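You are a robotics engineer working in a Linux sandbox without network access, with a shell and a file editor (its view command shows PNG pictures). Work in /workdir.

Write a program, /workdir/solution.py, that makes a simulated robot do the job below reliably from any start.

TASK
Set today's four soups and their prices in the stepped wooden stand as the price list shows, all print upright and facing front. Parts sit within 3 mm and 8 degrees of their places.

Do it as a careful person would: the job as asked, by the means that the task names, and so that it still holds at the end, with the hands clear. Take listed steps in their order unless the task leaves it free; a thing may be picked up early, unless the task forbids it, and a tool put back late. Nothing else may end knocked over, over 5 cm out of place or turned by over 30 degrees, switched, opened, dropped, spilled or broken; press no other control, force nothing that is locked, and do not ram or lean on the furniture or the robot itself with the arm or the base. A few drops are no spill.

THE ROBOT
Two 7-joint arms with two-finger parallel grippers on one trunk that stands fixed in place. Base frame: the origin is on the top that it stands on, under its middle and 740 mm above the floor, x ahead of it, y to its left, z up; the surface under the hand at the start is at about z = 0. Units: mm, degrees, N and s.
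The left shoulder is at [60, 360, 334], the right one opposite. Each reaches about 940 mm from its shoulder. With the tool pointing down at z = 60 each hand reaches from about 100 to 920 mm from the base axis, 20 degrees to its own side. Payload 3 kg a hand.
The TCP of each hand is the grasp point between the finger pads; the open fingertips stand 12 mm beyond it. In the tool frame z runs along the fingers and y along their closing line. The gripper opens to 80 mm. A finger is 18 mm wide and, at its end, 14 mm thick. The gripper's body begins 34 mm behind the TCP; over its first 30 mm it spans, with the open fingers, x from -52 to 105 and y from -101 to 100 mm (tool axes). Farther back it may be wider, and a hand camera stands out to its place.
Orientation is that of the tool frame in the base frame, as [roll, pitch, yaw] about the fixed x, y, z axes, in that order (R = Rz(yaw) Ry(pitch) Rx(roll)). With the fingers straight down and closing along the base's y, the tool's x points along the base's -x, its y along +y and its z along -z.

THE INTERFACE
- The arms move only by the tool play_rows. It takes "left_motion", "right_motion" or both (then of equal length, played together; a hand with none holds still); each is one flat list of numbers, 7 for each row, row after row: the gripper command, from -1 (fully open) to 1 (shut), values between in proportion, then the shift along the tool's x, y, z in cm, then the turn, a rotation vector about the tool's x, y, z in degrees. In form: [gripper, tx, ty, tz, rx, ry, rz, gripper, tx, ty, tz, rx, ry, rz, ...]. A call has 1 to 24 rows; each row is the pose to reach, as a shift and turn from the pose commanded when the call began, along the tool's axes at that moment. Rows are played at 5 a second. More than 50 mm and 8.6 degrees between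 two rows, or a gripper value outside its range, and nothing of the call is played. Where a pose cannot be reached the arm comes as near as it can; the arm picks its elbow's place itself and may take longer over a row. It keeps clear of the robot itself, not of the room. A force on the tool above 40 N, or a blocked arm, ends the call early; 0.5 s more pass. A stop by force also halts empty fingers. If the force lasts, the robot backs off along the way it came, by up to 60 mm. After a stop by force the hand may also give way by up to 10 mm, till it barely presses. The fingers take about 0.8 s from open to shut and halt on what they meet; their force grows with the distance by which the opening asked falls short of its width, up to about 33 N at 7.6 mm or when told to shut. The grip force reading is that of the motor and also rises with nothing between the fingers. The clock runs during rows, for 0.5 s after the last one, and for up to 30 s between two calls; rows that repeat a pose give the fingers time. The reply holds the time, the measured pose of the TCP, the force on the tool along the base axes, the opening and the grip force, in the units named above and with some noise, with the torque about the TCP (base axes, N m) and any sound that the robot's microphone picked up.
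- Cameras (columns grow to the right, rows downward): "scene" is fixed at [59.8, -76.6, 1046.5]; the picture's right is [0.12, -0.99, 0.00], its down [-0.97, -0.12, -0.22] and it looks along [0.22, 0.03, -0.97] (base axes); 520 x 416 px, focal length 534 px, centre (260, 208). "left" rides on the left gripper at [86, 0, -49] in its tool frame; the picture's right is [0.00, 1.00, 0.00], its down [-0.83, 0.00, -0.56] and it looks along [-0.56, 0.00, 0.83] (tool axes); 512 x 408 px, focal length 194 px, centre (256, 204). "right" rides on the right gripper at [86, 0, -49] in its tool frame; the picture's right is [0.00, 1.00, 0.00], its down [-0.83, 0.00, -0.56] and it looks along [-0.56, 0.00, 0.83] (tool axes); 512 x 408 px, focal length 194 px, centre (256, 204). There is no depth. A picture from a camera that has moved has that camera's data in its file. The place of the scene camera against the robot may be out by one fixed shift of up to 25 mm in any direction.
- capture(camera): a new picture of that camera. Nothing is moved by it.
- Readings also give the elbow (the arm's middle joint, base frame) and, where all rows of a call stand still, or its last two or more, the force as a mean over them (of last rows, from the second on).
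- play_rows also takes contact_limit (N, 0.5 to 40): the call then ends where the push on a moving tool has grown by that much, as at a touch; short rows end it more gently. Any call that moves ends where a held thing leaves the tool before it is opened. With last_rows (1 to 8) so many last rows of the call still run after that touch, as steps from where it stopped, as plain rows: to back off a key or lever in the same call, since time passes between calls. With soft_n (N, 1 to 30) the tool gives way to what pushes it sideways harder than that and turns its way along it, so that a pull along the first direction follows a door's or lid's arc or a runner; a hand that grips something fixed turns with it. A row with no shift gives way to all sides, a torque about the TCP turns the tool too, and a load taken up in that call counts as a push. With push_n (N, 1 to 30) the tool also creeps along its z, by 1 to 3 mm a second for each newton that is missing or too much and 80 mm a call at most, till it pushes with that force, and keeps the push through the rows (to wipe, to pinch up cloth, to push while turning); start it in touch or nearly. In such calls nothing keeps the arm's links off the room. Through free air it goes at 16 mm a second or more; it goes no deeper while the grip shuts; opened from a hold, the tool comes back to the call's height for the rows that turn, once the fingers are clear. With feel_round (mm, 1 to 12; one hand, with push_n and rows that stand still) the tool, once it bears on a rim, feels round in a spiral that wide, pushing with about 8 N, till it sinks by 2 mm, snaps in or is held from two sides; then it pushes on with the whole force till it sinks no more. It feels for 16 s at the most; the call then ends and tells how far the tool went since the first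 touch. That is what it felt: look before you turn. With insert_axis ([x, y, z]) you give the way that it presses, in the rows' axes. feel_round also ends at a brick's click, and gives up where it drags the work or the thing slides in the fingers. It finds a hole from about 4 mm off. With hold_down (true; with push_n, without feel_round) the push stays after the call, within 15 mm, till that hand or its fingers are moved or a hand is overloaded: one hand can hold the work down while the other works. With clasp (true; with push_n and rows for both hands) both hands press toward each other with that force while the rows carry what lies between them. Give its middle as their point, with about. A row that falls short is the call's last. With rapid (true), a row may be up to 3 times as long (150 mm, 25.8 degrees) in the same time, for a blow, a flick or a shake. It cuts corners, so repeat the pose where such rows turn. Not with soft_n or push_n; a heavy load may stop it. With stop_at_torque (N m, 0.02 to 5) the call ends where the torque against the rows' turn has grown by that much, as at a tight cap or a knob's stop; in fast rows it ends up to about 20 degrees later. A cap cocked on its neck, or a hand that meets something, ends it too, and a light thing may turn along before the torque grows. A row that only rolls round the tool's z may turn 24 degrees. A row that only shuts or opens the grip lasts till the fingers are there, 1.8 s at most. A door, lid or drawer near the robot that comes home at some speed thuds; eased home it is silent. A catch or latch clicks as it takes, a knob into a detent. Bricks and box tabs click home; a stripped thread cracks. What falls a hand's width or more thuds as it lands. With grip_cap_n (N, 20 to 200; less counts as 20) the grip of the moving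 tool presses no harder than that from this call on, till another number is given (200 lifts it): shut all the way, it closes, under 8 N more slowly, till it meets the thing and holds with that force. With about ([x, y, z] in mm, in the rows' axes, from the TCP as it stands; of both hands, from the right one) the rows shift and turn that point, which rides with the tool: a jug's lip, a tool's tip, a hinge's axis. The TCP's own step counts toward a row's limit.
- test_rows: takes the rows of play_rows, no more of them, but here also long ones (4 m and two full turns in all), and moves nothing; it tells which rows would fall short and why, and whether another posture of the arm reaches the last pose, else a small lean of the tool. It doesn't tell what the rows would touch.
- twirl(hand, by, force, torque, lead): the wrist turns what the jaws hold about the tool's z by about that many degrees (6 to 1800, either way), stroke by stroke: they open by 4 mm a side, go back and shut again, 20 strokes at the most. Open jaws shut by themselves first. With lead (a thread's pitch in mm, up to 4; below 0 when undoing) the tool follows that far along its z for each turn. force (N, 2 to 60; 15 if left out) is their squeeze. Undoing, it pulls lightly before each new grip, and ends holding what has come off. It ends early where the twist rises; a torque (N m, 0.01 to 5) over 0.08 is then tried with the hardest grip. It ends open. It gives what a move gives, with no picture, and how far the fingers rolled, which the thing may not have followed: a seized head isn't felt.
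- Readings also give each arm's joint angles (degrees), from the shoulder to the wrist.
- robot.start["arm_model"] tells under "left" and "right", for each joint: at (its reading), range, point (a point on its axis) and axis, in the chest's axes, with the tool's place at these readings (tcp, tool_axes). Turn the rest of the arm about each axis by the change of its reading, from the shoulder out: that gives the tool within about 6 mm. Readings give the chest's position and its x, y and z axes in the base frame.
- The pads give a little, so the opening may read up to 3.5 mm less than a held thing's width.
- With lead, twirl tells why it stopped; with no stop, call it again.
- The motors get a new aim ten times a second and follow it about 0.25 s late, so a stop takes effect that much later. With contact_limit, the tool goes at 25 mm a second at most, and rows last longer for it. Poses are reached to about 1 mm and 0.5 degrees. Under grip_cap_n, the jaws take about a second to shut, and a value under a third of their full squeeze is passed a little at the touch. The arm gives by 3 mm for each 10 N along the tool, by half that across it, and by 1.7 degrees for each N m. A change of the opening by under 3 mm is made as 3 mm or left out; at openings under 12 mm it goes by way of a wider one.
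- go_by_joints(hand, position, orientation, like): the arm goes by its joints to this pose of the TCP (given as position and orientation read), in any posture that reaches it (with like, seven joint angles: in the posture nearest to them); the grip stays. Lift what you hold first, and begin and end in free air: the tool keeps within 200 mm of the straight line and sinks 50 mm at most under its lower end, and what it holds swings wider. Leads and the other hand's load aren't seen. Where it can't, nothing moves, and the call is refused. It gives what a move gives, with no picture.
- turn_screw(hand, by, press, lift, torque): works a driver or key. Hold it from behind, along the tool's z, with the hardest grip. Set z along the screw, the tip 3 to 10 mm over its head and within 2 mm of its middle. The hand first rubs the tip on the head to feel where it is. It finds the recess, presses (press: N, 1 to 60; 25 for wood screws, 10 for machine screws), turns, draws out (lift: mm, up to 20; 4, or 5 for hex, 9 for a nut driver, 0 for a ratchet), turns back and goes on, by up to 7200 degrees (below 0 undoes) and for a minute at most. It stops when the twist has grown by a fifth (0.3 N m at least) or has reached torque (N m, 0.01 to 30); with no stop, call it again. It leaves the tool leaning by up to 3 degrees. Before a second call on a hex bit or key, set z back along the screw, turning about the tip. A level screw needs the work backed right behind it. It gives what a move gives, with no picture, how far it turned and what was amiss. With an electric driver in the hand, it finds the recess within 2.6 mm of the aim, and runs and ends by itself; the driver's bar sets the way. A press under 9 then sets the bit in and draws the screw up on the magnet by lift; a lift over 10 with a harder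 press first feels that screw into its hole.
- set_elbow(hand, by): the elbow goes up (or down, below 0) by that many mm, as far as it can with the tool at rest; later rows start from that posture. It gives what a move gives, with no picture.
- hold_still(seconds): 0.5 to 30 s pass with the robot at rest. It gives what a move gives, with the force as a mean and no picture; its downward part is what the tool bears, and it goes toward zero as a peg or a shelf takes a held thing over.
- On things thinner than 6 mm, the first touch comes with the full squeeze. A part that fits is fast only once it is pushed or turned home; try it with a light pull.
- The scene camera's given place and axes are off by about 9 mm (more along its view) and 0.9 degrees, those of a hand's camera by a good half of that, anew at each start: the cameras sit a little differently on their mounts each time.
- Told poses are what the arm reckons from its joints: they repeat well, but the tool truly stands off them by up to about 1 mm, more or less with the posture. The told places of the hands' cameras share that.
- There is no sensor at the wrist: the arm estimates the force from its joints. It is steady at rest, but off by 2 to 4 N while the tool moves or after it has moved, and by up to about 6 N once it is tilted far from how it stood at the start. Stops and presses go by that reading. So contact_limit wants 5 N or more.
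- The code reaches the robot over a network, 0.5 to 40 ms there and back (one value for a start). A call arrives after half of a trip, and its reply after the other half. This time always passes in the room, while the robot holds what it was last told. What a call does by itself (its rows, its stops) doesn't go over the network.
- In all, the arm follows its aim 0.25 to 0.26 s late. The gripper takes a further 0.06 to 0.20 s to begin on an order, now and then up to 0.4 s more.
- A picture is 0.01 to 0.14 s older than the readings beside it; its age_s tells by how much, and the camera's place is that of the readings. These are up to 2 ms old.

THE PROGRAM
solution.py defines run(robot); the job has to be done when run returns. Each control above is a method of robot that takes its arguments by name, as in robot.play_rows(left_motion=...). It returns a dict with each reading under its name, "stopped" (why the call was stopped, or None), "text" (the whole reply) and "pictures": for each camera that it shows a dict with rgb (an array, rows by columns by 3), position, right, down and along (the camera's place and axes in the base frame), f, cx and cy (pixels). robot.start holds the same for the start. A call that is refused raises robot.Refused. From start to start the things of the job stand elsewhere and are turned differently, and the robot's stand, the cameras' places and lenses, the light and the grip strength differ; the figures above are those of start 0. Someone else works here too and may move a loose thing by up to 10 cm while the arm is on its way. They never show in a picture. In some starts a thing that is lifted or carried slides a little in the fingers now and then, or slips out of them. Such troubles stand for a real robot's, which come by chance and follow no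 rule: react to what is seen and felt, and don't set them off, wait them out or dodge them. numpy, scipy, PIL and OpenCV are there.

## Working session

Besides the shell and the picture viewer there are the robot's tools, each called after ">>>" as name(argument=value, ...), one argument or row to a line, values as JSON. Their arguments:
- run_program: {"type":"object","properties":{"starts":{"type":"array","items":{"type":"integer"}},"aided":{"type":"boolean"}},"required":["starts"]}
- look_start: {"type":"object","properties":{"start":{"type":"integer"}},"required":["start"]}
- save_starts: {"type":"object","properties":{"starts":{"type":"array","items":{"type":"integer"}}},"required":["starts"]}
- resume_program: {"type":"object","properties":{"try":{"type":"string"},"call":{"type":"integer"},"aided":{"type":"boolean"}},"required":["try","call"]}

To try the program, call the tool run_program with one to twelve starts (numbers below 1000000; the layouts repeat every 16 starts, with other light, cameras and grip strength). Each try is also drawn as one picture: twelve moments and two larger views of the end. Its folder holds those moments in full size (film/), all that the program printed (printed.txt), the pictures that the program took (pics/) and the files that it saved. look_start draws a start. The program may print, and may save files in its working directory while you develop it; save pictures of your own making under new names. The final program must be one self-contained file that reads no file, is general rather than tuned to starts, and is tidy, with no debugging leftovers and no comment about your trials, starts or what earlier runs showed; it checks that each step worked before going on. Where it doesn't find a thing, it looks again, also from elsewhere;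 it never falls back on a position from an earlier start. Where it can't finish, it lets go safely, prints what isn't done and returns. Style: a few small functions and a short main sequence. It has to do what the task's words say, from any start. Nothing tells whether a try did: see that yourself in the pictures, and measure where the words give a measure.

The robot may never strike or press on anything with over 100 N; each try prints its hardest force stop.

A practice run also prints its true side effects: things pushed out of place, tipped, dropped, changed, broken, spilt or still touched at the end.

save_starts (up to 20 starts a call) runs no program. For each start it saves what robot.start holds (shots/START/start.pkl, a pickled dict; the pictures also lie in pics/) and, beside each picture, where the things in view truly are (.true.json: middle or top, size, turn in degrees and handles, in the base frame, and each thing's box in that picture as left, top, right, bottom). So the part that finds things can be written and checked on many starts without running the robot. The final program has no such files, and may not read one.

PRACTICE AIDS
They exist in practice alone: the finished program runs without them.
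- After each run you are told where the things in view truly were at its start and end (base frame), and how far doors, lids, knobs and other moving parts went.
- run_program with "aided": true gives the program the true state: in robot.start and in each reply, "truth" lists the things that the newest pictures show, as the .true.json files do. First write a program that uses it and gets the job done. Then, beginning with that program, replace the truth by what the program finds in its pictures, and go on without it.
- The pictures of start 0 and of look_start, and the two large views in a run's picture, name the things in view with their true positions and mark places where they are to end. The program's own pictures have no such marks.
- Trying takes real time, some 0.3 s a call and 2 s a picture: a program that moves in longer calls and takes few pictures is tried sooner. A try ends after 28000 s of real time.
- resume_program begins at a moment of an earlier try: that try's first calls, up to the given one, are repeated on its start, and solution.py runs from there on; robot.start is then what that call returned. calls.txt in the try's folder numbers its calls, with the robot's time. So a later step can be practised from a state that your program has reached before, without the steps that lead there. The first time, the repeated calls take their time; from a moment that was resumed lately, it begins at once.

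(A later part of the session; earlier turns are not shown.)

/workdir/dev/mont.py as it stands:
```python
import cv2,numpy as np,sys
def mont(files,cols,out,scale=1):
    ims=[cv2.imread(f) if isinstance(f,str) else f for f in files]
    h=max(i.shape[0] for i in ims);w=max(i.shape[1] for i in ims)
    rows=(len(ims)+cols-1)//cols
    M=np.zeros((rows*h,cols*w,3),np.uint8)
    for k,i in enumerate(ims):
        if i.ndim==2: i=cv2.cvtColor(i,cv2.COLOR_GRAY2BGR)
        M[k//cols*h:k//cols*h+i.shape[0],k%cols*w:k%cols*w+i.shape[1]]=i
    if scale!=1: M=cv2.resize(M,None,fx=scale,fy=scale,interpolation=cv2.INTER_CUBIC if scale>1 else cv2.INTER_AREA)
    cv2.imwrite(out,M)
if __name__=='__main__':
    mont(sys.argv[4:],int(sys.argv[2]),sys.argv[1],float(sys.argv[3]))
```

```bash
cd /workdir; cat src/j_handle.py src/f_world.py
```

```text
# ------------------------------------------------------------------ handling

@contextlib.contextmanager
def visit(rig, arm, approach):
    """Hover over a site, and be above it again afterwards; an approach that goes wrong is not tried again."""
    planned = approach.way[0]
    try:
        rig.travel(arm, approach.posture)
        try:
            yield
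        finally:
            for tool in approach.way[1:]:
                if tool[2, 3] > rig.tool(arm)[2, 3] + 3:
                    rig.slide(arm, tool, 15)
    except (NoWay, Misfit):
        arm.failures.append(planned)
        raise


def lower(rig, arm, tools, short=0.0):
    """Go down along these poses until a touch, which may come up to short before the last one."""
    for tool in tools:
        if not rig.can_slide(arm, tool):
            raise NoWay(f"the {arm.name} arm cannot go down here")
        touched = rig.slide(arm, tool, 3 if tool is tools[-1] else 12, contact_limit=TOUCH)
        if touched and rig.tool(arm)[2, 3] > tools[-1][2, 3] + short + 1.5:
            raise Misfit("the hand met something on its way down")


def let_go(rig, arm, opening):
    arm.load = None
    rig.grip(arm, opening)


def take(rig, move):
    """Grip a part where a last picture shows it, and lift it."""
    world, arm, grasp, part = rig.world, move.arm, move.grasp, move.grasp.part
    rig.grip(arm, move.pick.opening)
    with visit(rig, arm, move.pick):
        seen, view, screens = copy.copy(part), rig.picture(arm), world.screens(part)
        if part in world.parts and not part.stray and view.sees(part.inner_points(), screens).mean() > 0.3:
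            share = seen.settle([view], screens)
            note("take", share, between(part.pose, seen.pose)[[0, 1, 5]], rig.joints(arm).round())
            if share < 0.45 or not coincide(part.pose, seen.pose):
                raise Misfit("a part is no longer where it was")
        way = move.pick.way = [seen.pose @ inverse(part.pose) @ tool for tool in move.pick.way]
        lower(rig, arm, way[-2::-1])
        miss = between(rig.tool(arm), way[0])
        rig.grip(arm, 0)
        note("gripped", arm.opening, grasp.width, grasp.span, miss)
        part.handled, world.views = True, []
        if not grasp.width - 4 < arm.opening < grasp.span + 6 or rig.slide(arm, way[1], contact_limit=2.5 * TOUCH):
            rig.grip(arm, move.pick.opening)
            raise Misfit("the fingers did not get a part free")
        grasp.in_hand = twist(miss * (1, 0, 1, 0, 1, 0)) @ grasp.in_hand
        arm.load, part.stray = grasp, False
        part.sharp *= part.upright
        world.forget(part)


def set_down(rig, arm, put):
    """Leave the held part on the table, and see how it stands."""
    world, part = rig.world, arm.load.part
    with visit(rig, arm, put):
        lower(rig, arm, put.way[-2:0:-1] + [shift(z=-8) @ put.way[0]], 36)
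        note("set", between(put.way[0], rig.tool(arm))[:3])
        let_go(rig, arm, put.opening)
    part.pose, part.moves = settled(part, put.where), part.moves + 1
    world.parts.append(part)
    world.views = []
    above = shift(*part.pose[:2, 3], 2 * part.pose[2, 3] + 2)
    rig.look(rectangles(above, (part.half[0] + 15,) * 2)[None], gain([0], 1.1), arms=[arm])
    part.refit(world.views, world.screens(part))
    note("stands", between(put.where, part.pose))
    if not part.is_there(world.views, world.screens(part)):
        raise Trouble("a part did not stay where it was set down")
    read_parts(rig, [part])


def sweep_with(rig, move):
    """Lower the held bar's end behind a part, push the part along, and come back the same way."""
    with visit(rig, move.arm, move.put):
        lower(rig, move.arm, move.put.way[-2::-1])
        rig.slide(move.arm, move.end, 12, contact_limit=TOUCH)
        rig.slide(move.arm, move.put.way[0], 12, contact_limit=TOUCH)


def look_at_stand(rig, arm):
    """Take a picture from where the hand is, and correct the stand's place by it."""
    world, view = rig.world, rig.picture(arm)
    stand, share, _ = world.fit_stand([view])
    note("aim", share, between(world.stand, stand)[[0, 1, 5]])
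    if share > 0.6:
        world.stand = stand
    return view


def looks_askew(world, view, place):
    """Whether a picture suggests that a part is raised or tilted in its pocket."""
    part = world.placed[place]
    guesses = [world.pocket(place) @ shift(z=4.5 * abs(tilt)) @ turn(1, tilt * (4 if part.bar else 20)) for tilt in (0, 1, -1)]
    fits = [fit(guess, [2, 1, 3, 1, 4, 1], [view], part.model(world.screens(part)), [3, 2, 2]) for guess in guesses]
    seen, share = max(fits, key=lambda found: found[1] + 0.15 * (found is fits[0]))
    note("seated", *[np.r_[f[1] * 100, between(world.pocket(place), f[0])[[0, 2, 4]]] for f in fits])
    miss = np.abs(between(world.pocket(place), seen))
    return share > 0.6 and (miss[4] > 2.2 if part.bar else miss[2] > 5 and miss[4] > 12)


def check_seat(rig, place):
    """Look at a placed part from all sides; it only counts as placed if it is found down in its pocket."""
    world, part, seat = rig.world, rig.world.placed.pop(place), rig.world.pocket(place)
    seen = examine(rig, seat[:3, 3], part.half)
    if not (seen and coincide(seat, seen.pose) and upper_side(*seen.box) < upper_side(seat, part.half) + 5):
        raise Trouble("a part does not sit in its pocket")
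    world.placed[place] = part


def insert(rig, arm, put, place):
    """Seat the held part in its pocket, by feel if it meets the rim, and see that it sits there."""
    world, grasp = rig.world, arm.load

    def seat(height=0.0):
        return shift(z=height) @ world.pocket(place) @ inverse(grasp.in_hand)

    def height():
        return rig.tool(arm)[2, 3] - seat()[2, 3]

    with visit(rig, arm, put):
        look_at_stand(rig, arm)
        put.way = [seat() @ inverse(put.way[0]) @ tool for tool in put.way]
        lower(rig, arm, put.way[-2:0:-1] + [seat(POCKET_DEPTH + 5)])
        look_at_stand(rig, arm)
        lower(rig, arm, [seat(POCKET_DEPTH + 3), seat(-3)], POCKET_DEPTH + 9)
        note("insert", between(world.pocket(place), rig.tool(arm) @ grasp.in_hand), rig.reading[arm.name + "_wrist_force"])
        if height() > 2.5:
            rig.push_down(arm, np.zeros((4, 3)), feel_round=4)
            note("felt", between(world.pocket(place), rig.tool(arm) @ grasp.in_hand), str(rig.reading["stopped"])[:80])
        if grasp.part.bar:
            rig.push_down(arm, np.outer((0, 1.3, 2.5, 2.5, 1.3, 0, -1.3, -2.5, -2.5, -1.3, 0, 0), world.stand[:3, 0]))
            note("wiggled", between(world.pocket(place), rig.tool(arm) @ grasp.in_hand), str(rig.reading["stopped"])[:80])
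        if height() > 4:
            raise NoWay("a part did not go into its pocket")
        let_go(rig, arm, put.opening)
        world.placed[place] = grasp.part
    if looks_askew(world, look_at_stand(rig, arm), place):
        check_seat(rig, place)
    for arm in rig.arms:
        arm.dead_ends, arm.failures = [], []


def free_hands(rig):
    """Set down whatever a hand still holds."""
    for arm in rig.arms:
        for spot, yaw in itertools.product(free_spots(rig, arm.load.part) if arm.load else (), range(0, 360, 60)):
            if grasp := arm.load:
                if put := Site(rig, grasp.part, resting(spot @ turn(2, yaw), grasp.part.half, grasp.attitude)).put(arm, grasp):
                    with contextlib.suppress(NoWay):
                        set_down(rig, arm, put)
        if arm.load:
            raise Trouble("there is no room to set a part down")


# ------------------------------------------------------------------ what is known of the room

FAR = 1500.0
PROP_HEIGHT, STAND_HEIGHT = 52.0, STEP_TOPS[-1] - POCKET_DEPTH + 2 * BLOCK[2]


def slab(height):
    return box((-FAR, FAR), (-FAR, FAR), (-FAR, height))


def walls(far, right, left):
    """The table, the walls at its far and left edges, the neighbour's things to its right and the unseen room behind."""
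    return [slab(0), box((far - 15, FAR), (-FAR, FAR), (0, FAR)), box((-FAR, FAR), (left - 15, FAR), (0, FAR)),
            box((-FAR, FAR), (-FAR, right - 90), (0, 330)), box((-FAR, -330), (-FAR, FAR), (0, FAR))]


def list_box(board):
    return box((-214, 214), (0, 314), (-170, 0), board)


class World:
    """The things found so far, and the pictures since anything was last found to have moved."""

    def __init__(self, arms):
        self.arms, self.feet = arms, [foot for arm in arms for foot in arm.foot_boxes]
        self.stand = self.board = self.edges = None
        self.settled = False  # whether the stand's place is known
        self.headroom = 0  # for a bar that may stick out of the stand
        self.setbacks = 0  # rounds since the last progress
        self.wanted, self.placed = {}, {}  # prints and parts by step and column
        self.parts, self.clutter = [], []  # what lies about now
        self.originals, self.props = [], []  # and what did before anything was touched
        self.views = []

    def pocket(self, place):
        """The pose of a part that sits in a pocket."""
        step, column = place
        return self.stand @ shift(POCKET_X[column], POCKET_Y[step], STEP_TOPS[step] - POCKET_DEPTH + BLOCK[2])

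    def contents(self, without=None):
        """The loose and the placed parts, as boxes."""
        return [part.box for part in self.parts if part is not without] \
            + [(self.pocket(place), part.half) for place, part in self.placed.items() if part is not without]

    def fit_stand(self, views):
        """The stand's pose fitted to these views, the share of its edges that agree, and the model used."""
        model = stand_model(self.contents() + [list_box(self.board)])
        return *fit(self.stand, [3, 3, 0, 0, 0, 1], views, model, [3, 2]), model

    def screens(self, without=None):
        """The boxes that can block a view."""
        furniture = stand_boxes(self.stand) + [list_box(self.board)] if self.edges else []
        return MAST_BOXES + self.feet + self.contents(without) + furniture

    def obstacles(self, without=None):
        return walls(*self.edges) + self.screens(without) + self.clutter

    def hazards(self):
        """What a quick move stays out of: also the space into which someone may have moved things."""
        if not self.edges:
            return walls(695, -560, 545) + MAST_BOXES + [slab(250), box((400, FAR), (-FAR, FAR), (0, 290))]
        near_stand = box(*np.outer(STAND_HALF + 100, (-1, 1)), (0, STAND_HEIGHT + self.headroom), self.stand)
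        return walls(*self.edges) + self.screens() + [slab(PROP_HEIGHT + 8), near_stand]

    def begun(self):
        return any(part.handled for part in self.originals)

    def may_lie(self, part):
        """Whether a part can lie on its side here: none does at first, and none does inside a thing along the far edge."""
        middle = part.pose[:3, 3]
        return self.begun() and (middle[0] < self.edges[0] - 200 or point_gaps(middle[None], *stack(self.props)).min() > 0)

    def misses(self, bar):
        """Whether there are fewer bars, or blocks, than at first."""
        kinds = [part.bar for part in self.parts + list(self.placed.values())]
        return kinds.count(bar) < [part.bar for part in self.originals].count(bar)

    def lacks(self, bar):
        """Whether bars, or blocks, have to be searched for."""
        unmatched = set(self.wanted) - set(self.placed) - set(match(self))
        return self.misses(bar) or any(bar == (place[1] == 0) for place in unmatched)

    def forget(self, part):
        self.parts = [other for other in self.parts if other is not part]
        self.placed = {place: other for place, other in self.placed.items() if other is not part}

    def check_stand(self, view):
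        """Make sure that the stand is still in its place, if this view shows enough of it."""
        spots = np.array([self.pocket(place) @ shift(z=POCKET_DEPTH - BLOCK[2]) for place in self.wanted])
        if (view.sharpness(rectangles(spots, BLOCK[:2]), MAST_BOXES + stand_boxes(self.stand)) > 0.4).sum() > 3:
            stand, share, model = self.fit_stand([view])
            rim = model(view, stand)[0][1]
            inner, outer = (view.sample(view.green, view.project(apply(stand, rim[:, 0] + np.cross(rim[:, 1], side * UP))))
                            for side in (-4, 4))
            miscoloured = (inner > 0.3).sum() + (outer < -0.8).sum() > 0.15 * len(rim) + 1.5
            if share < (0.55 if miscoloured else 0.25):
                raise Misfit("the stand has been moved")

    def measure_table(self):
        bare = cv2.morphologyEx(np.uint8(bare_chart(self.views, [0]) > 0.5), cv2.MORPH_OPEN, np.ones((9, 9)))
        pieces, _ = ndimage.label(bare)
        x, y = CELLS[(pieces > 0) & (np.bincount(pieces.ravel())[pieces] > 10000)].T
        self.edges = np.percentile(x, 99.9), *np.percentile(y, [0.05, 99.95])

    def table_cells(self):
        far, right, left = self.edges
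        return covered([box((-50, far), (right, left), (0, 1))], -8)

    def unexplained(self):
        """The cells of the table that are neither bare nor under something known."""
        cells = (bare_chart(self.views, (3, 13)) < 0.5) & ~covered(self.screens(), 6)
        for arm in self.arms:
            cells &= norm(CELLS - arm.shoulder[:2], axis=2) > FOOT_BALLS[0, 3] + 6
        return cv2.morphologyEx(np.uint8(cells & self.table_cells()), cv2.MORPH_OPEN, np.ones((4, 4))) > 0


def tiles(cells, size):
    """For each square of a grid that holds some of these cells, the least and the greatest of them."""
    spots = CELLS[cells]
    _, tile = np.unique(spots // size, axis=0, return_inverse=True)
    return [(spots[tile == i].min(0) - 1, spots[tile == i].max(0) + 1) for i in np.unique(tile)]
```

```bash
cd /workdir; cat src/b_arm.py src/g_rig.py
```

```text
# ------------------------------------------------------------------ the robot's body

JOINT_AXES = 2, 1, 2, 1, 2, 1, 2
UPPER_ARM, FOREARM, WRIST = np.array([82.5, 0, 316]), np.array([-82.5, 0, 384]), np.array([-88.0, 0, 207])
LINK_BALLS = np.array([  # joint, middle, radius
    (0, 0, -62, 0, 64), (0, 0, 62, 0, 64), (2, 0, 0, 100, 64), (2, 0, 0, 170, 62), (2, 0, 0, 235, 62),
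    (2, 45, 35, 285, 60), (3, 0, 52, 0, 60), (3, 0, -52, 0, 60), (3, -50, -30, 40, 60), (3, -82, 0, 100, 60),
    (3, -82, 0, 160, 60), (4, 0, 35, -170, 52), (4, 0, 72, -120, 40), (4, 0, 80, -65, 42), (4, 0, 70, 0, 56),
    (4, 0, 5, 0, 56), (5, -88, 0, -30, 52), (5, -88, 0, 20, 52), (6, 0, 0, 65, 50)], float)
UPPER_BALLS, FORE_BALLS, WRIST_BALLS = slice(0, 5), slice(9, 14), slice(14, None)
FOOT_BALLS = np.array([(0, 0, -325, 77), (0, 0, -270, 73), (0, 0, -205, 66), (0, 0, -140, 62), (0, 0, -75, 68)], float)
BASE_RADIUS = 96.0  # nothing can pass nearer than this to the axis of an arm's base
MAST_BALLS = np.array([(-0.205 * (z - 100), 0, z, 24) for z in range(120, 850, 30)]
                      + [(-130, 0, z, 110) for z in (940, 1040)], float)
MAST_BOXES = [box((-115, 74), (-30, 30), (80, 114)), box((-38, 38), (-38, 38), (0, 90))] \
    + [box((-51, 51), (-28, 28), (0, 52), turn(2, a)) for a in (0, 60, 120)]
UNTWISTED = np.array([(-180, -66, -90, -180, -85, -180, -360), (180, 180, 90, 180, 85, 180, 360)])  # limits that suit go_by_joints
TIP = 12.0
FINGERS, HAND_BOXES = 4, 10  # how many boxes stand for the fingers, and for the whole hand


@functools.cache
def hand_boxes(opening):
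    """The gripper and its camera in the tool frame."""
    inner = opening / 2
    tips = [box((-9, 9), (s * inner, s * (inner + 14)), (-12, TIP)) for s in (-1, 1)]
    roots = [box((-11, 11), (s * (inner + 4), s * (inner + 27)), (-36, -12)) for s in (-1, 1)]
    return tips + roots + [box((-22, 22), (-102, 102), (-60, -34)), box((-31, 31), (-102, 102), (-125, -55)),
                           box((-54, -25), (-24, 24), (-90, -45)), box((25, 70), (-10, 10), (-104, -68)),
                           box((64, 110), (-17, 17), (-90, -44)), box((-60, 60), (-90, 90), (-165, -115))]


def told_tool(reading, name):
    axes = Rotation.from_euler("xyz", reading[name + "_orientation"], degrees=True).as_matrix()
    return pose(reading[name + "_position"], axes)


def told_camera(shot):
    axes = np.array([shot["right"], shot["down"], shot["along"]], float).T
    return pose(shot["position"], Rotation.from_matrix(axes).as_matrix())


class Arm:
    """Kinematics of one arm, and the state of its hand."""

    def __init__(self, name, start):
        model = start["arm_model"][name]
        mirror = np.sign(model["axis"][0][2])
        self.name = name
        self.shoulder = np.add(model["point"][0], start["chest position"])
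        self.signs = np.array([mirror, 1] * 3 + [mirror])
        self.middles = LINK_BALLS[:, 1:4] * (1, mirror, 1)
        self.low, self.high = np.clip(np.transpose(model["range"]), *UNTWISTED)
        self.rest = np.array([0, -38, 0, 62, 0, 100, 0.0])
        self.foot_balls = FOOT_BALLS + np.r_[self.shoulder, 0]
        self.base_balls = grid(*self.shoulder[:2, None], range(0, 250, 30), [BASE_RADIUS])
        foot = shift(*self.shoulder[:2])
        self.foot_boxes = [box((-160, 20), (-104, 104), (0, 20), foot), box((-150, 5), (-82, 82), (0, 115), foot)]
        shot = start["pictures"][name]
        self.mount = inverse(told_tool(start, name)) @ told_camera(shot)
        self.focal, self.mount_error, self.red_gain = shot["f"], np.eye(4), None
        self.opening, self.command, self.load = 80.0, -1.0, None
        self.trail, self.dead_ends = [], []  # postures that it came through, and those that it found no way to
        self.failures = []  # tool poses at which it failed
        self.lookouts, self.lookout_tools = self.downward_postures()

    def hand(self):
        """The boxes around the hand and what it holds, in the tool frame."""
        return hand_boxes(self.opening) + ([(self.load.in_hand, self.load.part.half)] if self.load else [])

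    def frames(self, q):
        """The poses after each joint and of the tool, for postures (n, 7): shape (n, 8, 4, 4)."""
        steps = self.shoulder, (0, 0, 0), (0, 0, 0), UPPER_ARM, FOREARM, (0, 0, 0), (WRIST[0], 0, 0)
        out = [np.eye(4)]
        for step, axis, angle in zip(steps, JOINT_AXES, (np.atleast_2d(q) * self.signs).T):
            out.append(out[-1] @ shift(*step) @ turn(axis, angle))
        return np.stack(out[1:] + [out[-1] @ shift(z=WRIST[2])], 1)

    def tool(self, q):
        return self.frames(q)[0, -1]

    def balls(self, frames):
        links = frames[:, LINK_BALLS[:, 0].astype(int)]
        return (links[..., :3, :3] @ self.middles[..., None])[..., 0] + links[..., :3, 3]

    def slack(self, q):
        return np.minimum(q - self.low, self.high - q)

    def postures(self, tool, step=4.0):
        """All postures that give this tool pose, sampled along the last joint."""
        q7 = np.repeat(np.arange(self.low[6], self.high[6], step) * self.signs[6], 2)
        r6 = (tool @ turn(2, -q7))[:, :3, :3]
        wrist = tool[:3, 3] - r6 @ WRIST - self.shoulder
        a, b = norm(UPPER_ARM), norm(FOREARM)
        bend = np.arctan2(*UPPER_ARM[::2]) - np.arctan2(*FOREARM[::2])
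        with np.errstate(invalid="ignore"):
            q4 = np.degrees(bend + np.arccos(((wrist ** 2).sum(1) - a * a - b * b) / (2 * a * b)))
            in4, in6 = turn(1, -q4)[:, :3, :3] @ UPPER_ARM + FOREARM, (wrist[:, None] @ r6)[:, 0]
            q5 = np.degrees(np.arcsin(-in6[:, 1] / in4[:, 0]))
            q5[1::2] = 180 - q5[1::2]
            q6 = np.degrees(np.arctan2(in4[:, 0] * np.cos(np.radians(q5)), in4[:, 2]) - np.arctan2(in6[:, 0], in6[:, 2]))
            r3 = r6 @ (turn(1, -q6) @ turn(2, -q5) @ turn(1, -q4))[:, :3, :3]
            q1, q2, q3 = np.degrees([np.arctan2(r3[:, 1, 2], r3[:, 0, 2]), np.arccos(r3[:, 2, 2]),
                                     np.arctan2(r3[:, 2, 1], -r3[:, 2, 0])])
            q = np.r_[np.c_[q1, q2, q3, q4, q5, q6, q7], np.c_[q1 + 180, -q2, q3 + 180, q4, q5, q6, q7]] * self.signs
            q = (q - self.low) % 360 + self.low
            return q[self.slack(q).min(1) > 0]

    def follow(self, q, *tools):
        """The postures through which straight moves of the tool lead, or None where they can't."""
        path, goals = [np.array(q, float)], []
        for begin, end in zip((self.tool(q),) + tools, tools):
            way = between(begin, end)
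            count = 2 + int(max(norm(way[:3]) / 30, norm(way[3:]) / 8))
            goals += [begin @ twist(way * part) for part in np.linspace(0, 1, count)[1:]]
        for goal in goals:
            for _ in range(3):
                frames = self.frames(q)[0]
                axes = frames[np.arange(7), :3, JOINT_AXES] * self.signs[:, None]
                jacobian = np.c_[np.radians(np.cross(axes, frames[7, :3, 3] - frames[:7, :3, 3])), axes].T
                error = (between(frames[7], goal).reshape(2, 3) @ frames[7, :3, :3].T).ravel()
                q = q + jacobian.T @ np.linalg.solve(jacobian @ jacobian.T + 1e-3 * np.eye(6), error)
            if self.slack(q).min() < 1 or np.abs(error).max() > 0.5 or np.abs(q - path[-1]).max() > 30:
                return None
            path.append(q)

    def strain(self, q):
        """How awkward postures are."""
        near_end = (np.maximum(18 - self.slack(q), 0) ** 2).sum(-1) / 4
        return near_end + np.abs(q) @ [0.15, 0.15, 0.25, 0, 0.35, 0, 0] + 2 * np.maximum(60 - q[..., 3], 0)

    def downward_postures(self):
        """Many postures with the hand over the table, to choose viewpoints from, and their tool poses."""
        random = np.random.default_rng(0)
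        q = random.uniform([-75, -55, -35, 35, -45, -45, -195], [140, 75, 35, 168, 45, 45, 105], (260000, 7))
        q[:, 5] += 180 - q[:, 1] - q[:, 3]
        q = q[self.slack(q).min(1) > 5]
        tools = np.concatenate([self.frames(some)[:, -1] for some in np.array_split(q, 20)])
        x, y, z = tools[:, :3, 3].T
        keep = (x > -80) & (x < 640) & (np.abs(y) < 680) & (z > 85) & (z < 520) & (random.uniform(size=len(q)) < (200 / z) ** 2)
        return q[keep], tools[keep]

    def may_reach(self, q):
        """Which of these postures are unlike all that it found no way to."""
        return (norm((q[:, None] - np.reshape(self.dead_ends, (-1, 7)))[..., :6], axis=2) > 35).all(1)

# ------------------------------------------------------------------ moving

DOWN = np.diag([-1.0, 1, -1, 1])
FINGER_ROW = 38  # the fingertips reach up to this row below a picture's middle
TRAVEL_GAP = 12.0
TOUCH = 8.0  # N
BODY_GAP = 14.0  # the robot keeps at least this far from itself
TUCKED = np.array([0, -30, 0, 120, 0, 75, 0])
ORDINARY = np.array([(-150, -42, -70, 15, -70, -28, -200), (150, 80, 70, 168, 70, 140, 114)])  # limits for postures on the way


class Rig:
    """The robot with its latest readings, moved so that it keeps clear of what is known to be there."""

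    def __init__(self, robot):
        self.robot, self.reading = robot, robot.start
        self.arms = [Arm(name, robot.start) for name in ("right", "left")]
        self.world, self.random = World(self.arms), np.random.default_rng(0)

    def call(self, control, **arguments):
        try:
            self.reading = getattr(self.robot, control)(**arguments)
        except self.robot.Refused as refusal:
            raise NoWay(f"{control} was refused: {refusal}")
        stopped = self.reading["stopped"]
        for arm in self.arms:
            arm.opening = round(self.reading[arm.name + "_opening"])
            if arm.load and (arm.opening < 10 or "left the tool" in (stopped or "")):
                arm.load = None
                raise Trouble("a part slipped out of the fingers")
        return stopped

    def imagine(self, **changes):
        """The robot in a world that differs from the real one, to plan with."""
        rig = copy.copy(self)
        rig.world = copy.copy(self.world)
        vars(rig.world).update(changes)
        return rig

    def other(self, arm):
        return self.arms[arm is self.arms[0]]

    def joints(self, arm):
        return np.array(self.reading[arm.name + "_joint angles"])

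    def tool(self, arm):
        return told_tool(self.reading, arm.name)

    def body(self, arm, q):
        """The balls around an arm in a posture."""
        return np.r_[arm.foot_balls, np.c_[arm.balls(arm.frames(q))[0], LINK_BALLS[:, 4]]]

    def scene(self, arm, boxes, hand, other_posture=None):
        """What an arm carries and what it has to avoid; the other arm rests unless its posture is given."""
        other = self.other(arm)
        q = other.rest if other_posture is None else other_posture
        boxes = boxes + [(other.tool(q) @ where, half) for where, half in other.hand()]
        balls = np.r_[MAST_BALLS, self.body(other, q) + (0, 0, 0, BODY_GAP), other.base_balls]
        return SimpleNamespace(boxes=stack(boxes), balls=balls, base=arm.base_balls.copy(), hand=stack(hand))

    def airspace(self, arm, hand, other_posture=None):
        """The scene for quick moves, which keep farther from everything."""
        scene = self.scene(arm, self.world.hazards(), hand, other_posture)
        scene.balls[:, 3] += 15
        scene.base[:, 3] += 8
        return scene

    def hand_gaps(self, tools, scene):
        """The room to spare around the hand at these tool poses."""
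        return np.minimum(box_gaps(tools[:, None] @ scene.hand[0], scene.hand[1], scene.boxes).min(1), self.body_gaps(tools, scene))

    def body_gaps(self, tools, scene):
        """The room to spare between the hand at these tool poses and the rest of the robot."""
        balls = np.r_[scene.balls, scene.base]
        return (point_gaps(balls[:, :3], tools[:, None] @ scene.hand[0], scene.hand[1]) - balls[:, 3:]).min((1, 2))

    def link_gaps(self, arm, q, scene):
        """The room to spare around the arm's links in these postures."""
        frames = arm.frames(q)
        middles, radii = arm.balls(frames), LINK_BALLS[:, 4]

        def to_balls(mine, others, sizes):
            return (norm(middles[:, mine, None] - others, axis=-1) - radii[mine, None] - sizes).min((1, 2))

        def to_hand(mine):
            gaps = point_gaps(middles[:, mine], frames[:, -1:] @ scene.hand[0], scene.hand[1])
            return (gaps - radii[mine, None]).min((1, 2))

        return np.min([(point_gaps(middles, *scene.boxes) - radii[:, None]).min((1, 2)),
                       to_balls(slice(None), scene.balls[:, :3], scene.balls[:, 3]) - 4,
                       to_balls(slice(11, None), scene.base[:, :3], scene.base[:, 3]) + 12,
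                       to_balls(WRIST_BALLS, middles[:, None, UPPER_BALLS], radii[UPPER_BALLS]),
                       to_hand(UPPER_BALLS), to_hand(FORE_BALLS) + 10], 0)

    def gaps(self, arm, q, scene):
        return np.minimum(self.hand_gaps(arm.frames(q)[:, -1], scene), self.link_gaps(arm, q, scene))

    def postures(self, arm, tool, scene, gap=TRAVEL_GAP):
        """The free postures for a tool pose, easiest first, with their costs."""
        q = arm.postures(tool)
        q = q[(arm.slack(q).min(1) > 3) & arm.may_reach(q)]
        if not len(q):
            return q, np.zeros(0)
        gaps = self.link_gaps(arm, q, scene)
        costs = arm.strain(q) + np.maximum(40 - gaps, 0)
        order = [i for i in np.argsort(costs) if gaps[i] > gap]
        return q[order], costs[order]

    def route(self, arm, goal, scene, plain):
        """Postures to pass on a free way to the goal posture: a plain way if possible, else one found by chance, or None."""
        begin = self.joints(arm)
        need = min(TRAVEL_GAP if plain else 25, self.gaps(arm, [begin, goal], scene).min() - 0.5)

        def reach(a, b, need=need):
            """The last posture to which the straight way from a to b is free."""
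            q = np.linspace(a, b, 3 + int(np.abs(b - a).max() / 3))
            for begun in range(0, len(q), 12):
                for blocked in np.flatnonzero(self.gaps(arm, q[begun:begun + 12], scene) <= need):
                    return q[max(begun + blocked - 4, 0)]
            return b

        def grow(tree, q):
            way = min(tree, key=lambda way: norm(way[-1] - q))
            tree.append(way + [reach(way[-1], q)])
            return tree[-1]

        if plain and reach(begin, goal) is goal:
            return [goal]
        trees = [[begin]], [[goal]]
        for q in arm.trail[:-13:-1] if plain else ():  # the way that it came by may be narrower
            trees[0].append(trees[0][-1] + [reach(trees[0][-1][-1], q, need - 8)])
        lifts = [arm.follow(q, shift(z=z) @ arm.tool(q)) for z in (70, 150) for q in (begin, goal) if plain]
        for count in range(800):
            guess = self.random.normal(begin + (goal - begin) * np.clip(self.random.uniform(-0.2, 1.2), 0, 1), 10 + count / 15)
            guess = np.clip(guess + self.random.uniform() * (TUCKED - guess) * (TUCKED != 0), *ORDINARY)
            if count < len(lifts) and lifts[count] is not None:
                guess = lifts[count][-1]
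            way = grow(trees[count % 2], guess)
            back = grow(trees[1 - count % 2], way[-1])
            if back[-1] is way[-1] and norm(way[-1] - way[0]) > 10:
                way, i = (way + back[-2::-1])[::1 - 2 * (count % 2)], 0
                while i < len(way) - 2:
                    skips = [j for j in range(i + 2, len(way) - (i == 0)) if reach(way[i], way[j]) is way[j]]
                    way[i + 1:max(skips, default=i + 1)], i = [], i + 1
                return way[1:]

    def go_to(self, arm, q):
        """Go by the joints to the tool pose of a posture; tells whether the arm took that posture."""
        arm.trail.append(self.joints(arm))
        tool = arm.tool(q)
        with warnings.catch_warnings(action="ignore"):
            angles = Rotation.from_matrix(tool[:3, :3]).as_euler("xyz", degrees=True)
        goal = dict(position=tool[:3, 3].tolist(), orientation=angles.tolist(), like=q.tolist())
        if stopped := self.call("go_by_joints", hand=arm.name, **goal):
            raise Trouble(stopped)
        return norm(np.diff(arm.balls(arm.frames([q, self.joints(arm)])), axis=0), axis=2).max() < 45

    def hop(self, arm, a, b):
        """Go from posture a to b, in short legs that keep the tool near a straight line."""
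        places = arm.frames(np.linspace(a, b, 9))[:, -1, :3, 3]
        bow = norm(places - np.linspace(places[0], places[-1], 9), axis=1).max()
        if bow > 140 or places[:, 2].min() < places[::8, 2].min() - 35 or np.abs(b - a).max() > 90:
            self.hop(arm, a, (a + b) / 2)
            self.hop(arm, (a + b) / 2, b)
        elif not self.go_to(arm, b):
            if arm.slack(self.joints(arm)).min() < 0:
                self.go_to(arm, a)
            raise NoWay(f"the {arm.name} arm took another posture")

    def travel(self, arm, goal):
        """Bring the arm through free air into a posture, after the other one has made room."""
        other = self.other(arm)
        if np.abs(between(self.tool(arm), arm.tool(goal))).max() < 3:
            return
        if goal is not arm.rest:
            self.rest(other)
        for attempt in range(4):
            way = self.route(arm, goal, self.airspace(arm, arm.hand(), self.joints(other)), plain=not attempt)
            if not way:
                break
            with contextlib.suppress(NoWay):
                for q in way:
                    self.hop(arm, self.joints(arm), q)
                return
        arm.dead_ends.append(goal)
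        raise NoWay(f"no free way for the {arm.name} arm")

    def rest(self, arm):
        if norm(self.tool(arm)[:3, 3] - arm.tool(arm.rest)[:3, 3]) > 30:
            self.travel(arm, arm.rest)

    def raise_hands(self):
        rows = [float(value) for k in range(1, 5) for value in (-1, 2 * k, 0, -4 * k, 0, 0, 0)]
        self.call("play_rows", left_motion=rows, right_motion=rows)

    def rows(self, arm, goal, stride):
        way = between(self.tool(arm), goal)
        count = int(min(24, np.ceil(max(norm(way[:3]) / stride, norm(way[3:]) / 6, 1))))
        return [value for part in np.linspace(0, 1, count + 1)[1:]
                for value in (arm.command, *(way[:3] * part / 10).tolist(), *(way[3:] * part).tolist())]

    def slide(self, arm, goal, stride=30.0, **limits):
        """Move the tool straight to a pose; tells why it was stopped, if it was."""
        return self.call("play_rows", **{arm.name + "_motion": self.rows(arm, goal, stride)}, **limits)

    def push_down(self, arm, shifts, **terms):
        """Press the tool down lightly while it goes through these shifts (base axes)."""
        axes = self.tool(arm)[:3, :3]
        rows = [value for step in shifts for value in (arm.command, *(step @ axes / 10).tolist(), 0, 0, 0)]
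        self.call("play_rows", **{arm.name + "_motion": rows}, push_n=TOUCH, insert_axis=(-UP @ axes).tolist(), **terms)

    def can_slide(self, arm, goal):
        reply = self.robot.test_rows(**{arm.name + "_motion": self.rows(arm, goal, 30.0)})
        return "fall short" not in reply["text"]

    def grip(self, arm, opening):
        arm.command = float(1 - opening / 40)
        self.call("play_rows", **{arm.name + "_motion": [arm.command, 0, 0, 0, 0, 0, 0] * 2})

    def picture(self, arm):
        self.call("hold_still", seconds=0.5)
        shot = self.robot.capture(camera=arm.name)["pictures"][arm.name]
        view = View(shot, arm, self.tool(arm), np.concatenate([MAST_BALLS] + [self.body(a, self.joints(a)) for a in self.arms]))
        if self.world.settled:
            self.world.check_stand(view)
        return view

    def viewpoints(self, arm, corners, worth, heading=None, whole=True):
        """Free postures from which a hand's camera sees these rectangles, whole or their middles, each with its worth."""
        stride = 1 + len(corners) // 20
        q, cameras = arm.lookouts[::stride], arm.lookout_tools[::stride] @ arm.mount @ arm.mount_error
        sharp = np.concatenate([sharpness(some, arm.focal, corners, FINGER_ROW) for some in np.array_split(cameras, 8)])
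        liking = self.random.uniform(0.97, 1, len(q)) * arm.may_reach(q)
        liking /= 1 + arm.strain(q) / 1000 + np.abs(q - self.joints(arm)).sum(1) / 2000
        for view in self.world.views:
            liking[norm(cameras[:, :3, 3] - view.camera[:3, 3], axis=1) < 40] *= 0.5
        if heading is not None:
            liking *= cameras[:, :3, 0] @ turn(2, heading)[:3, 0] > 0.75
        bounds, screens = worth(sharp) * liking, self.world.screens()
        scene, found, points = self.airspace(arm, arm.hand()), [(0, None)], probes(corners)[:, 0 if whole else -1:].reshape(-1, 3)
        balls = np.r_[MAST_BALLS, self.body(self.other(arm), self.other(arm).rest)] + (0, 0, 0, 15)
        for batch in np.array_split(np.argsort(-bounds), len(q) // 50):
            if bounds[batch[0]] * 0.9 <= max(value for value, _ in found):
                break
            for i in batch[self.gaps(arm, q[batch], scene) > TRAVEL_GAP + 2]:
                blocked = hidden(cameras[i, :3, 3], points, screens, np.r_[balls, self.body(arm, q[i])])
                found.append((worth(sharp[i] * ~blocked.reshape(len(corners), -1).any(1)) * liking[i], q[i]))
        return found[1:]

    def look(self, corners, worth, least=0.0, arms=None, **terms):
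        """Take and keep the picture of these rectangles that is worth most, if one is worth more than least."""
        for _ in range(8):
            options = [(value, arm, q) for arm in arms or self.arms for value, q in self.viewpoints(arm, corners, worth, **terms)]
            value, arm, q = max(options, key=lambda option: option[0], default=(least, None, None))
            if value <= least:
                return None
            with contextlib.suppress(NoWay):
                self.travel(arm, q)
                self.world.views.append(self.picture(arm))
                return self.world.views[-1]
```

```bash
cd /workdir/dev; cat t88.py; cat t121.py; sed -n 1,80p ld.py; cat hook_log.py
```

```text
from ld import *
d=pickle.load(open(sys.argv[1]+'/log.pkl','rb'))
for n in range(int(sys.argv[2]),int(sys.argv[3])):
    c=d['calls'][n]; r=c.get('r',{}); a=c['a']; h=a.get('hand') or a.get('camera') or ('left' if 'left_motion' in a else 'right')
    if c['k'] in('test_rows','hold_still') : continue
    rows=np.reshape(a.get(h+'_motion',[0]*7),(-1,7))
    print(n,c['k'][:5],h[0],len(rows),rows[-1,:4].round(1),a.get('contact_limit',''),r.get(h+'_position'),r.get(h+'_orientation'),r.get(h+'_wrist_force'),r.get(h+'_opening'),(r.get('stopped') or '')[:110])
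from ld import *
d,rig,w,view=exec_log('/workdir/runs/033_start137')
S=[s for s in d['states'] if s['kind']=='survey']
print([s['n'] for s in S], w.edges, xyy(w.stand))
w=restore(d,rig,S[3]); p=[p for p in w.parts if p.bar and not p.upright][0]; print(p.pose,p.sharp)
cv2.imwrite('/workdir/dev/o.png',draw_world(w,bg=np.ones(CELLS.shape[:2])))
site=Site(rig,p,p.pose)
t0=time.time()
H=list(ways_to_right(p,p.pose)); print(len(H))
moves=sorted(first(site.moves(Site.pick,H),8),key=lambda m:m.cost); print([(mv.arm.name,round(mv.cost),mv.grasp.in_hand[:3,3].round()) for mv in moves],time.time()-t0)
spots=free_spots(rig,p); print(len(spots),[s[:2,3] for s in spots[:40]])
for spot in spots[:40]:
    n=0;ok=0
    for yaw,move in itertools.product(range(0,360,60),moves):
        target=Site(rig,p,resting(spot@turn(2,yaw),p.half,move.grasp.attitude))
        if target.put(move.arm,move.grasp):
            n+=1
            level=settled(p,target.where)
            if n<4: ok+=bool(plan_relay(Site(rig,p,level),ways_to_right(p,level),[shift(*level[:2,3])],lambda _:True))
    print(spot[:2,3],n,ok,round(time.time()-t0))
import sys,glob,pickle,time; sys.path.insert(0,'/workdir/dev')
import numpy as np,cv2
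from mont import mont
np.set_printoptions(suppress=True,precision=2,linewidth=170)
def load_src():
    import types
    m=types.ModuleType('m'); 
    for f in sorted(glob.glob('/workdir/src/*.py')): exec(compile(open(f).read(),f,'exec'),m.__dict__)
    return m
m=load_src(); globals().update({k:v for k,v in m.__dict__.items() if not k.startswith('__')})
def data(path):
    d=pickle.load(open(path,'rb')); arms={h:Arm(h,d['start']) for h in('left','right')}; V=[]
    for s in d['log']:
        if s['name']!='scene':
            b=np.r_[MAST_BALLS,arms['left'].foot_balls,arms['right'].foot_balls]
            v=View(s,arms[s['name']],s['tool'],b); v.tag=s['tag']; v.raw=s['rgb']; V.append(v)
    return d,arms,V
def tpose(t): return shift(*t['centre'])@turn(2,t['yaw'])
def xyy(T): return np.r_[T[:3,3],np.degrees(np.arctan2(T[1,0],T[0,0]))]
def rectv(v,T,w,h,s,img=None):
    a,b=np.meshgrid((np.arange(int(w*s))+.5)/s-w/2,h/2-(np.arange(int(h*s))+.5)/s)
    p=v.project(apply(T,np.stack([a,b,0*a],-1))).astype(np.float32)
    return cv2.remap(v.raw[...,::-1].copy() if img is None else img,p[...,0],p[...,1],cv2.INTER_CUBIC)
def cached(s):
    d,arms,V=data(f'/workdir/runs/006_start{s}/log.pkl'); T,me=pickle.load(open('/workdir/dev/cal.pkl','rb'))[s]
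    for h in arms: arms[h].mount_error=me[h]
    return d,arms,V,T
def survey_log(path):
    d=pickle.load(open(path+'/log.pkl','rb'))
    class R: start=d['start']
    rig=Rig(R); w=rig.world; A={a.name:a for a in rig.arms}
    for h in A: A[h].mount_error=d['mounts'][h]
    for s in d['shots']:
        A[s['name']].opening=s['opening']
        v=View(s,A[s['name']],s['tool'],np.concatenate([MAST_BALLS]+[rig.body(a,q) for a,q in zip(rig.arms,s['q'])])); v.raw=s['rgb']; w.views.append(v)
    for a in rig.arms: a.opening=80.
    w.stand,w.board,w.edges,w.clutter,w.wanted=[d[k] for k in('stand','board','edges','clutter','wanted')]
    for bar,P,sh,pr in d['parts']:
        p=Part(BAR if bar else BLOCK,P); p.sharp,p.print=sh,pr; w.parts.append(p)
    return d,rig,w
def draw_world(w,truth=(),bg=None):
    if bg is None: bg=bare_chart(w.views,(3,13))
    im=cv2.cvtColor(np.uint8(60+195*bg.T[::-1,::-1]).copy(),cv2.COLOR_GRAY2BGR)
    px=lambda p:np.int32(np.c_[799-(p[:,1]+800)/2,449-(p[:,0]+100)/2])
    def dr(b,c):
        pts=apply(b[0],b[1]*np.array(list(m.itertools.product((-1,1),repeat=3)))); cv2.polylines(im,[cv2.convexHull(px(pts))],True,c,1)
    for b in w.clutter: dr(b,(255,120,0))
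    for p in w.parts:
        dr(p.box,(0,160,0)); a=px(apply(p.pose,[(0,0,0),(0,-30,0)])); cv2.line(im,tuple(map(int,a[0])),tuple(map(int,a[1])),(0,0,255))
        cv2.putText(im,'%.1f'%p.sharp[0],tuple(map(int,a[0]+(8,-6))),0,.35,(200,0,200))
    return im
def worlds():
    start,W=pickle.load(open('/workdir/dev/worlds.pkl','rb'))
    class R: pass
    R.start=start; rig=Rig(R); 
    def get(s):
        d=W[s]; w=World(rig.arms); rig.world=w
        w.stand,w.board,w.edges,w.clutter,w.wanted=[d[k] for k in('stand','board','edges','clutter','wanted')]
        for bar,P,sh,pr,l in d['parts']:
            p=Part(BAR if bar else BLOCK,P); p.sharp,p.print,p.name=sh.copy(),pr,l; w.parts.append(p)
        return w
    return rig,get
def exec_log(path):
    d=pickle.load(open(path+'/log.pkl','rb'))
    class R: start=d['start']
    rig=Rig(R); w=rig.world; A={a.name:a for a in rig.arms}
    for h in A: A[h].mount_error=d['mounts'][h]
    w.stand,w.board,w.edges,w.clutter,w.wanted=[d[k] for k in('stand','board','edges','clutter','wanted')]
    def view(i):
        s=d['shots'][i]; a=A[s['name']]; a.opening=s['opening']
        if a.red_gain is None and i!=(j:=[k for k,x in enumerate(d['shots']) if x['name']==s['name']][0]): view(j); a.opening=s['opening']
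        L=s['load']; a.load=L and m.SimpleNamespace(part=Part(BAR if L[0] else BLOCK,s['tool']@L[1]),in_hand=L[1],across=L[2] if len(L)>2 else 1,width=L[3] if len(L)>2 else 16)
        v=View(s,a,s['tool'],np.concatenate([MAST_BALLS]+[rig.body(a,q) for a,q in zip(rig.arms,s['q'])])); v.raw=s['rgb']; v.s=s; v.held=a.load; a.load=None
        return v
    return d,rig,w,view
def overlay(v,sets,crop=(156,60,356,360),z=3,gain=1.6):
    x0,y0,x1,y1=crop
    im=cv2.resize(np.uint8(np.clip(255*(v.raw[y0:y1,x0:x1,::-1]/255.)**(1/gain),0,255)),None,fx=z,fy=z,interpolation=cv2.INTER_CUBIC)
    for pts,c in sets:
        for p in v.project(pts):

import pickle, time, traceback
OUT=[]; SHOTS=[]; RIG=[]; STATES=[]; CALLS=[]; CAP=[6500]
def note(tag,*a):
    f=lambda v: np.round(v,1 if np.ndim(v) else 2).tolist() if isinstance(v,(np.ndarray,float,np.floating,list)) else v
    OUT.append('%4d %3d c%d '%(RIG[0].reading['time'],len(SHOTS),len(CALLS))+tag+' '+' '.join(str(f(v)) for v in a))
    open('notes.txt','a').write(OUT[-1]+'\n')
_run=run; _Rig=Rig
class Rig(_Rig):
    def __init__(s,*a): _Rig.__init__(s,*a); RIG.append(s)
def _init(self,*a):
    Exception.__init__(self,*a); r=RIG[0]
    note('!!'+type(self).__name__,str(a[0])[:120],*[r.tool(x)[:3,3].round().astype(int) for x in r.arms if r.tool(x)[2,3]<900],'/'.join([f.name for f in traceback.extract_stack()[-7:-1] if f.name[0] not in '<_']))
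Trouble.__init__=_init
def state(w,**k):
    STATES.append(dict(k,n=len(SHOTS),stand=w.stand,clutter=w.clutter,props=w.props,placed=list(w.placed),parts=[(p.bar,p.pose,p.sharp.copy(),p.print,p.stray) for p in w.parts]))
_look_around=look_around
def look_around(rig):
    n=len(SHOTS); _look_around(rig); w=rig.world; M=match(w)
    note('survey','parts',len(w.parts),'placed',len(w.placed),'matched',len(M),'of',len(w.wanted)-len(w.placed),'clutter',len(w.clutter),'unread',sum(p.sharp[0]<=READABLE for p in w.parts),
         'lying',*[np.r_[p.pose[:3,3],p.pose[2,:3]] for p in w.parts if p.pose[2,2]<.9 or p.stray],'cpu',round(time.process_time()))
    state(w,kind='survey',first=n)
_find_strays=find_strays
def find_strays(rig):
    state(rig.world,kind='strays',first=len(SHOTS)-len(rig.world.views)); _find_strays(rig)
_examine=examine
def examine(rig,spot,half):
    n=len(SHOTS); r=_examine(rig,spot,half); state(rig.world,kind='examine',first=n,spot=spot,bar=half is BAR,found=r and r.pose); return r
def run(robot):
    t0=time.time()
    class R:
        Refused=robot.Refused; start=robot.start
        def __getattr__(s,k):
            def f(**a):
                rig=RIG[0]; c=dict(k=k,a=a,q=[rig.joints(x) for x in rig.arms]); CALLS.append(c)
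                if rig.reading['time']>CAP[0] and k=='hold_still': CAP[0]+=150; rig.world.setbacks=99; raise Trouble('time cap')
                try: r=getattr(robot,k)(**a)
                except robot.Refused as e: c['refused']=str(e); raise
                c['r']={x:v for x,v in r.items() if x!='pictures' and (x!='text' or k=='test_rows')}
                if r.get('stopped') and ('blocked' in r['stopped'] or 'passed its' in r['stopped']): note('STOP',k,r['stopped'][:100],*[r[h+'_position'] for h in('left','right')])
                if k=='capture':
                    world=rig.world; camera=a['camera']; a=[a for a in rig.arms if a.name==camera][0]
                    SHOTS.append(dict(r['pictures'][camera],name=camera,tool=rig.tool(a),q=c['q'],opening=a.opening,truth=r.get('truth',[]),
                       load=a.load and (a.load.part.bar,a.load.in_hand,1,a.load.width),stand=world.stand,contents=world.contents(),placed=list(world.placed)))
                return r
            return f
    try:
        _run(R())
    finally:
        rig=RIG[0]; world=rig.world
        print('rss',__import__('resource').getrusage(0).ru_maxrss//1024,'real',round(time.time()-t0),'cpu',round(time.process_time()),'pics',len(SHOTS))
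        pickle.dump(dict(shots=SHOTS,states=STATES,calls=CALLS,start=dict(robot.start),stand=world.stand,board=world.board,edges=world.edges,clutter=world.clutter,wanted=world.wanted,
            mounts={a.name:a.mount_error for a in rig.arms},parts=[(p.bar,p.pose,p.sharp,p.print) for p in world.parts]),open('log.pkl','wb'))
```

```bash
cd /workdir; cd dev; timeout 200 python t88.py ../runs/034_start137/log.pkl 232 255 | cut -c1-420
```

```text
Traceback (most recent call last):
  File "/workdir/dev/t88.py", line 2, in <module>
    d=pickle.load(open(sys.argv[1]+'/log.pkl','rb'))
                  ~~~~^^^^^^^^^^^^^^^^^^^^^^^^^^^^^
NotADirectoryError: [Errno 20] Not a directory: '../runs/034_start137/log.pkl/log.pkl'
```

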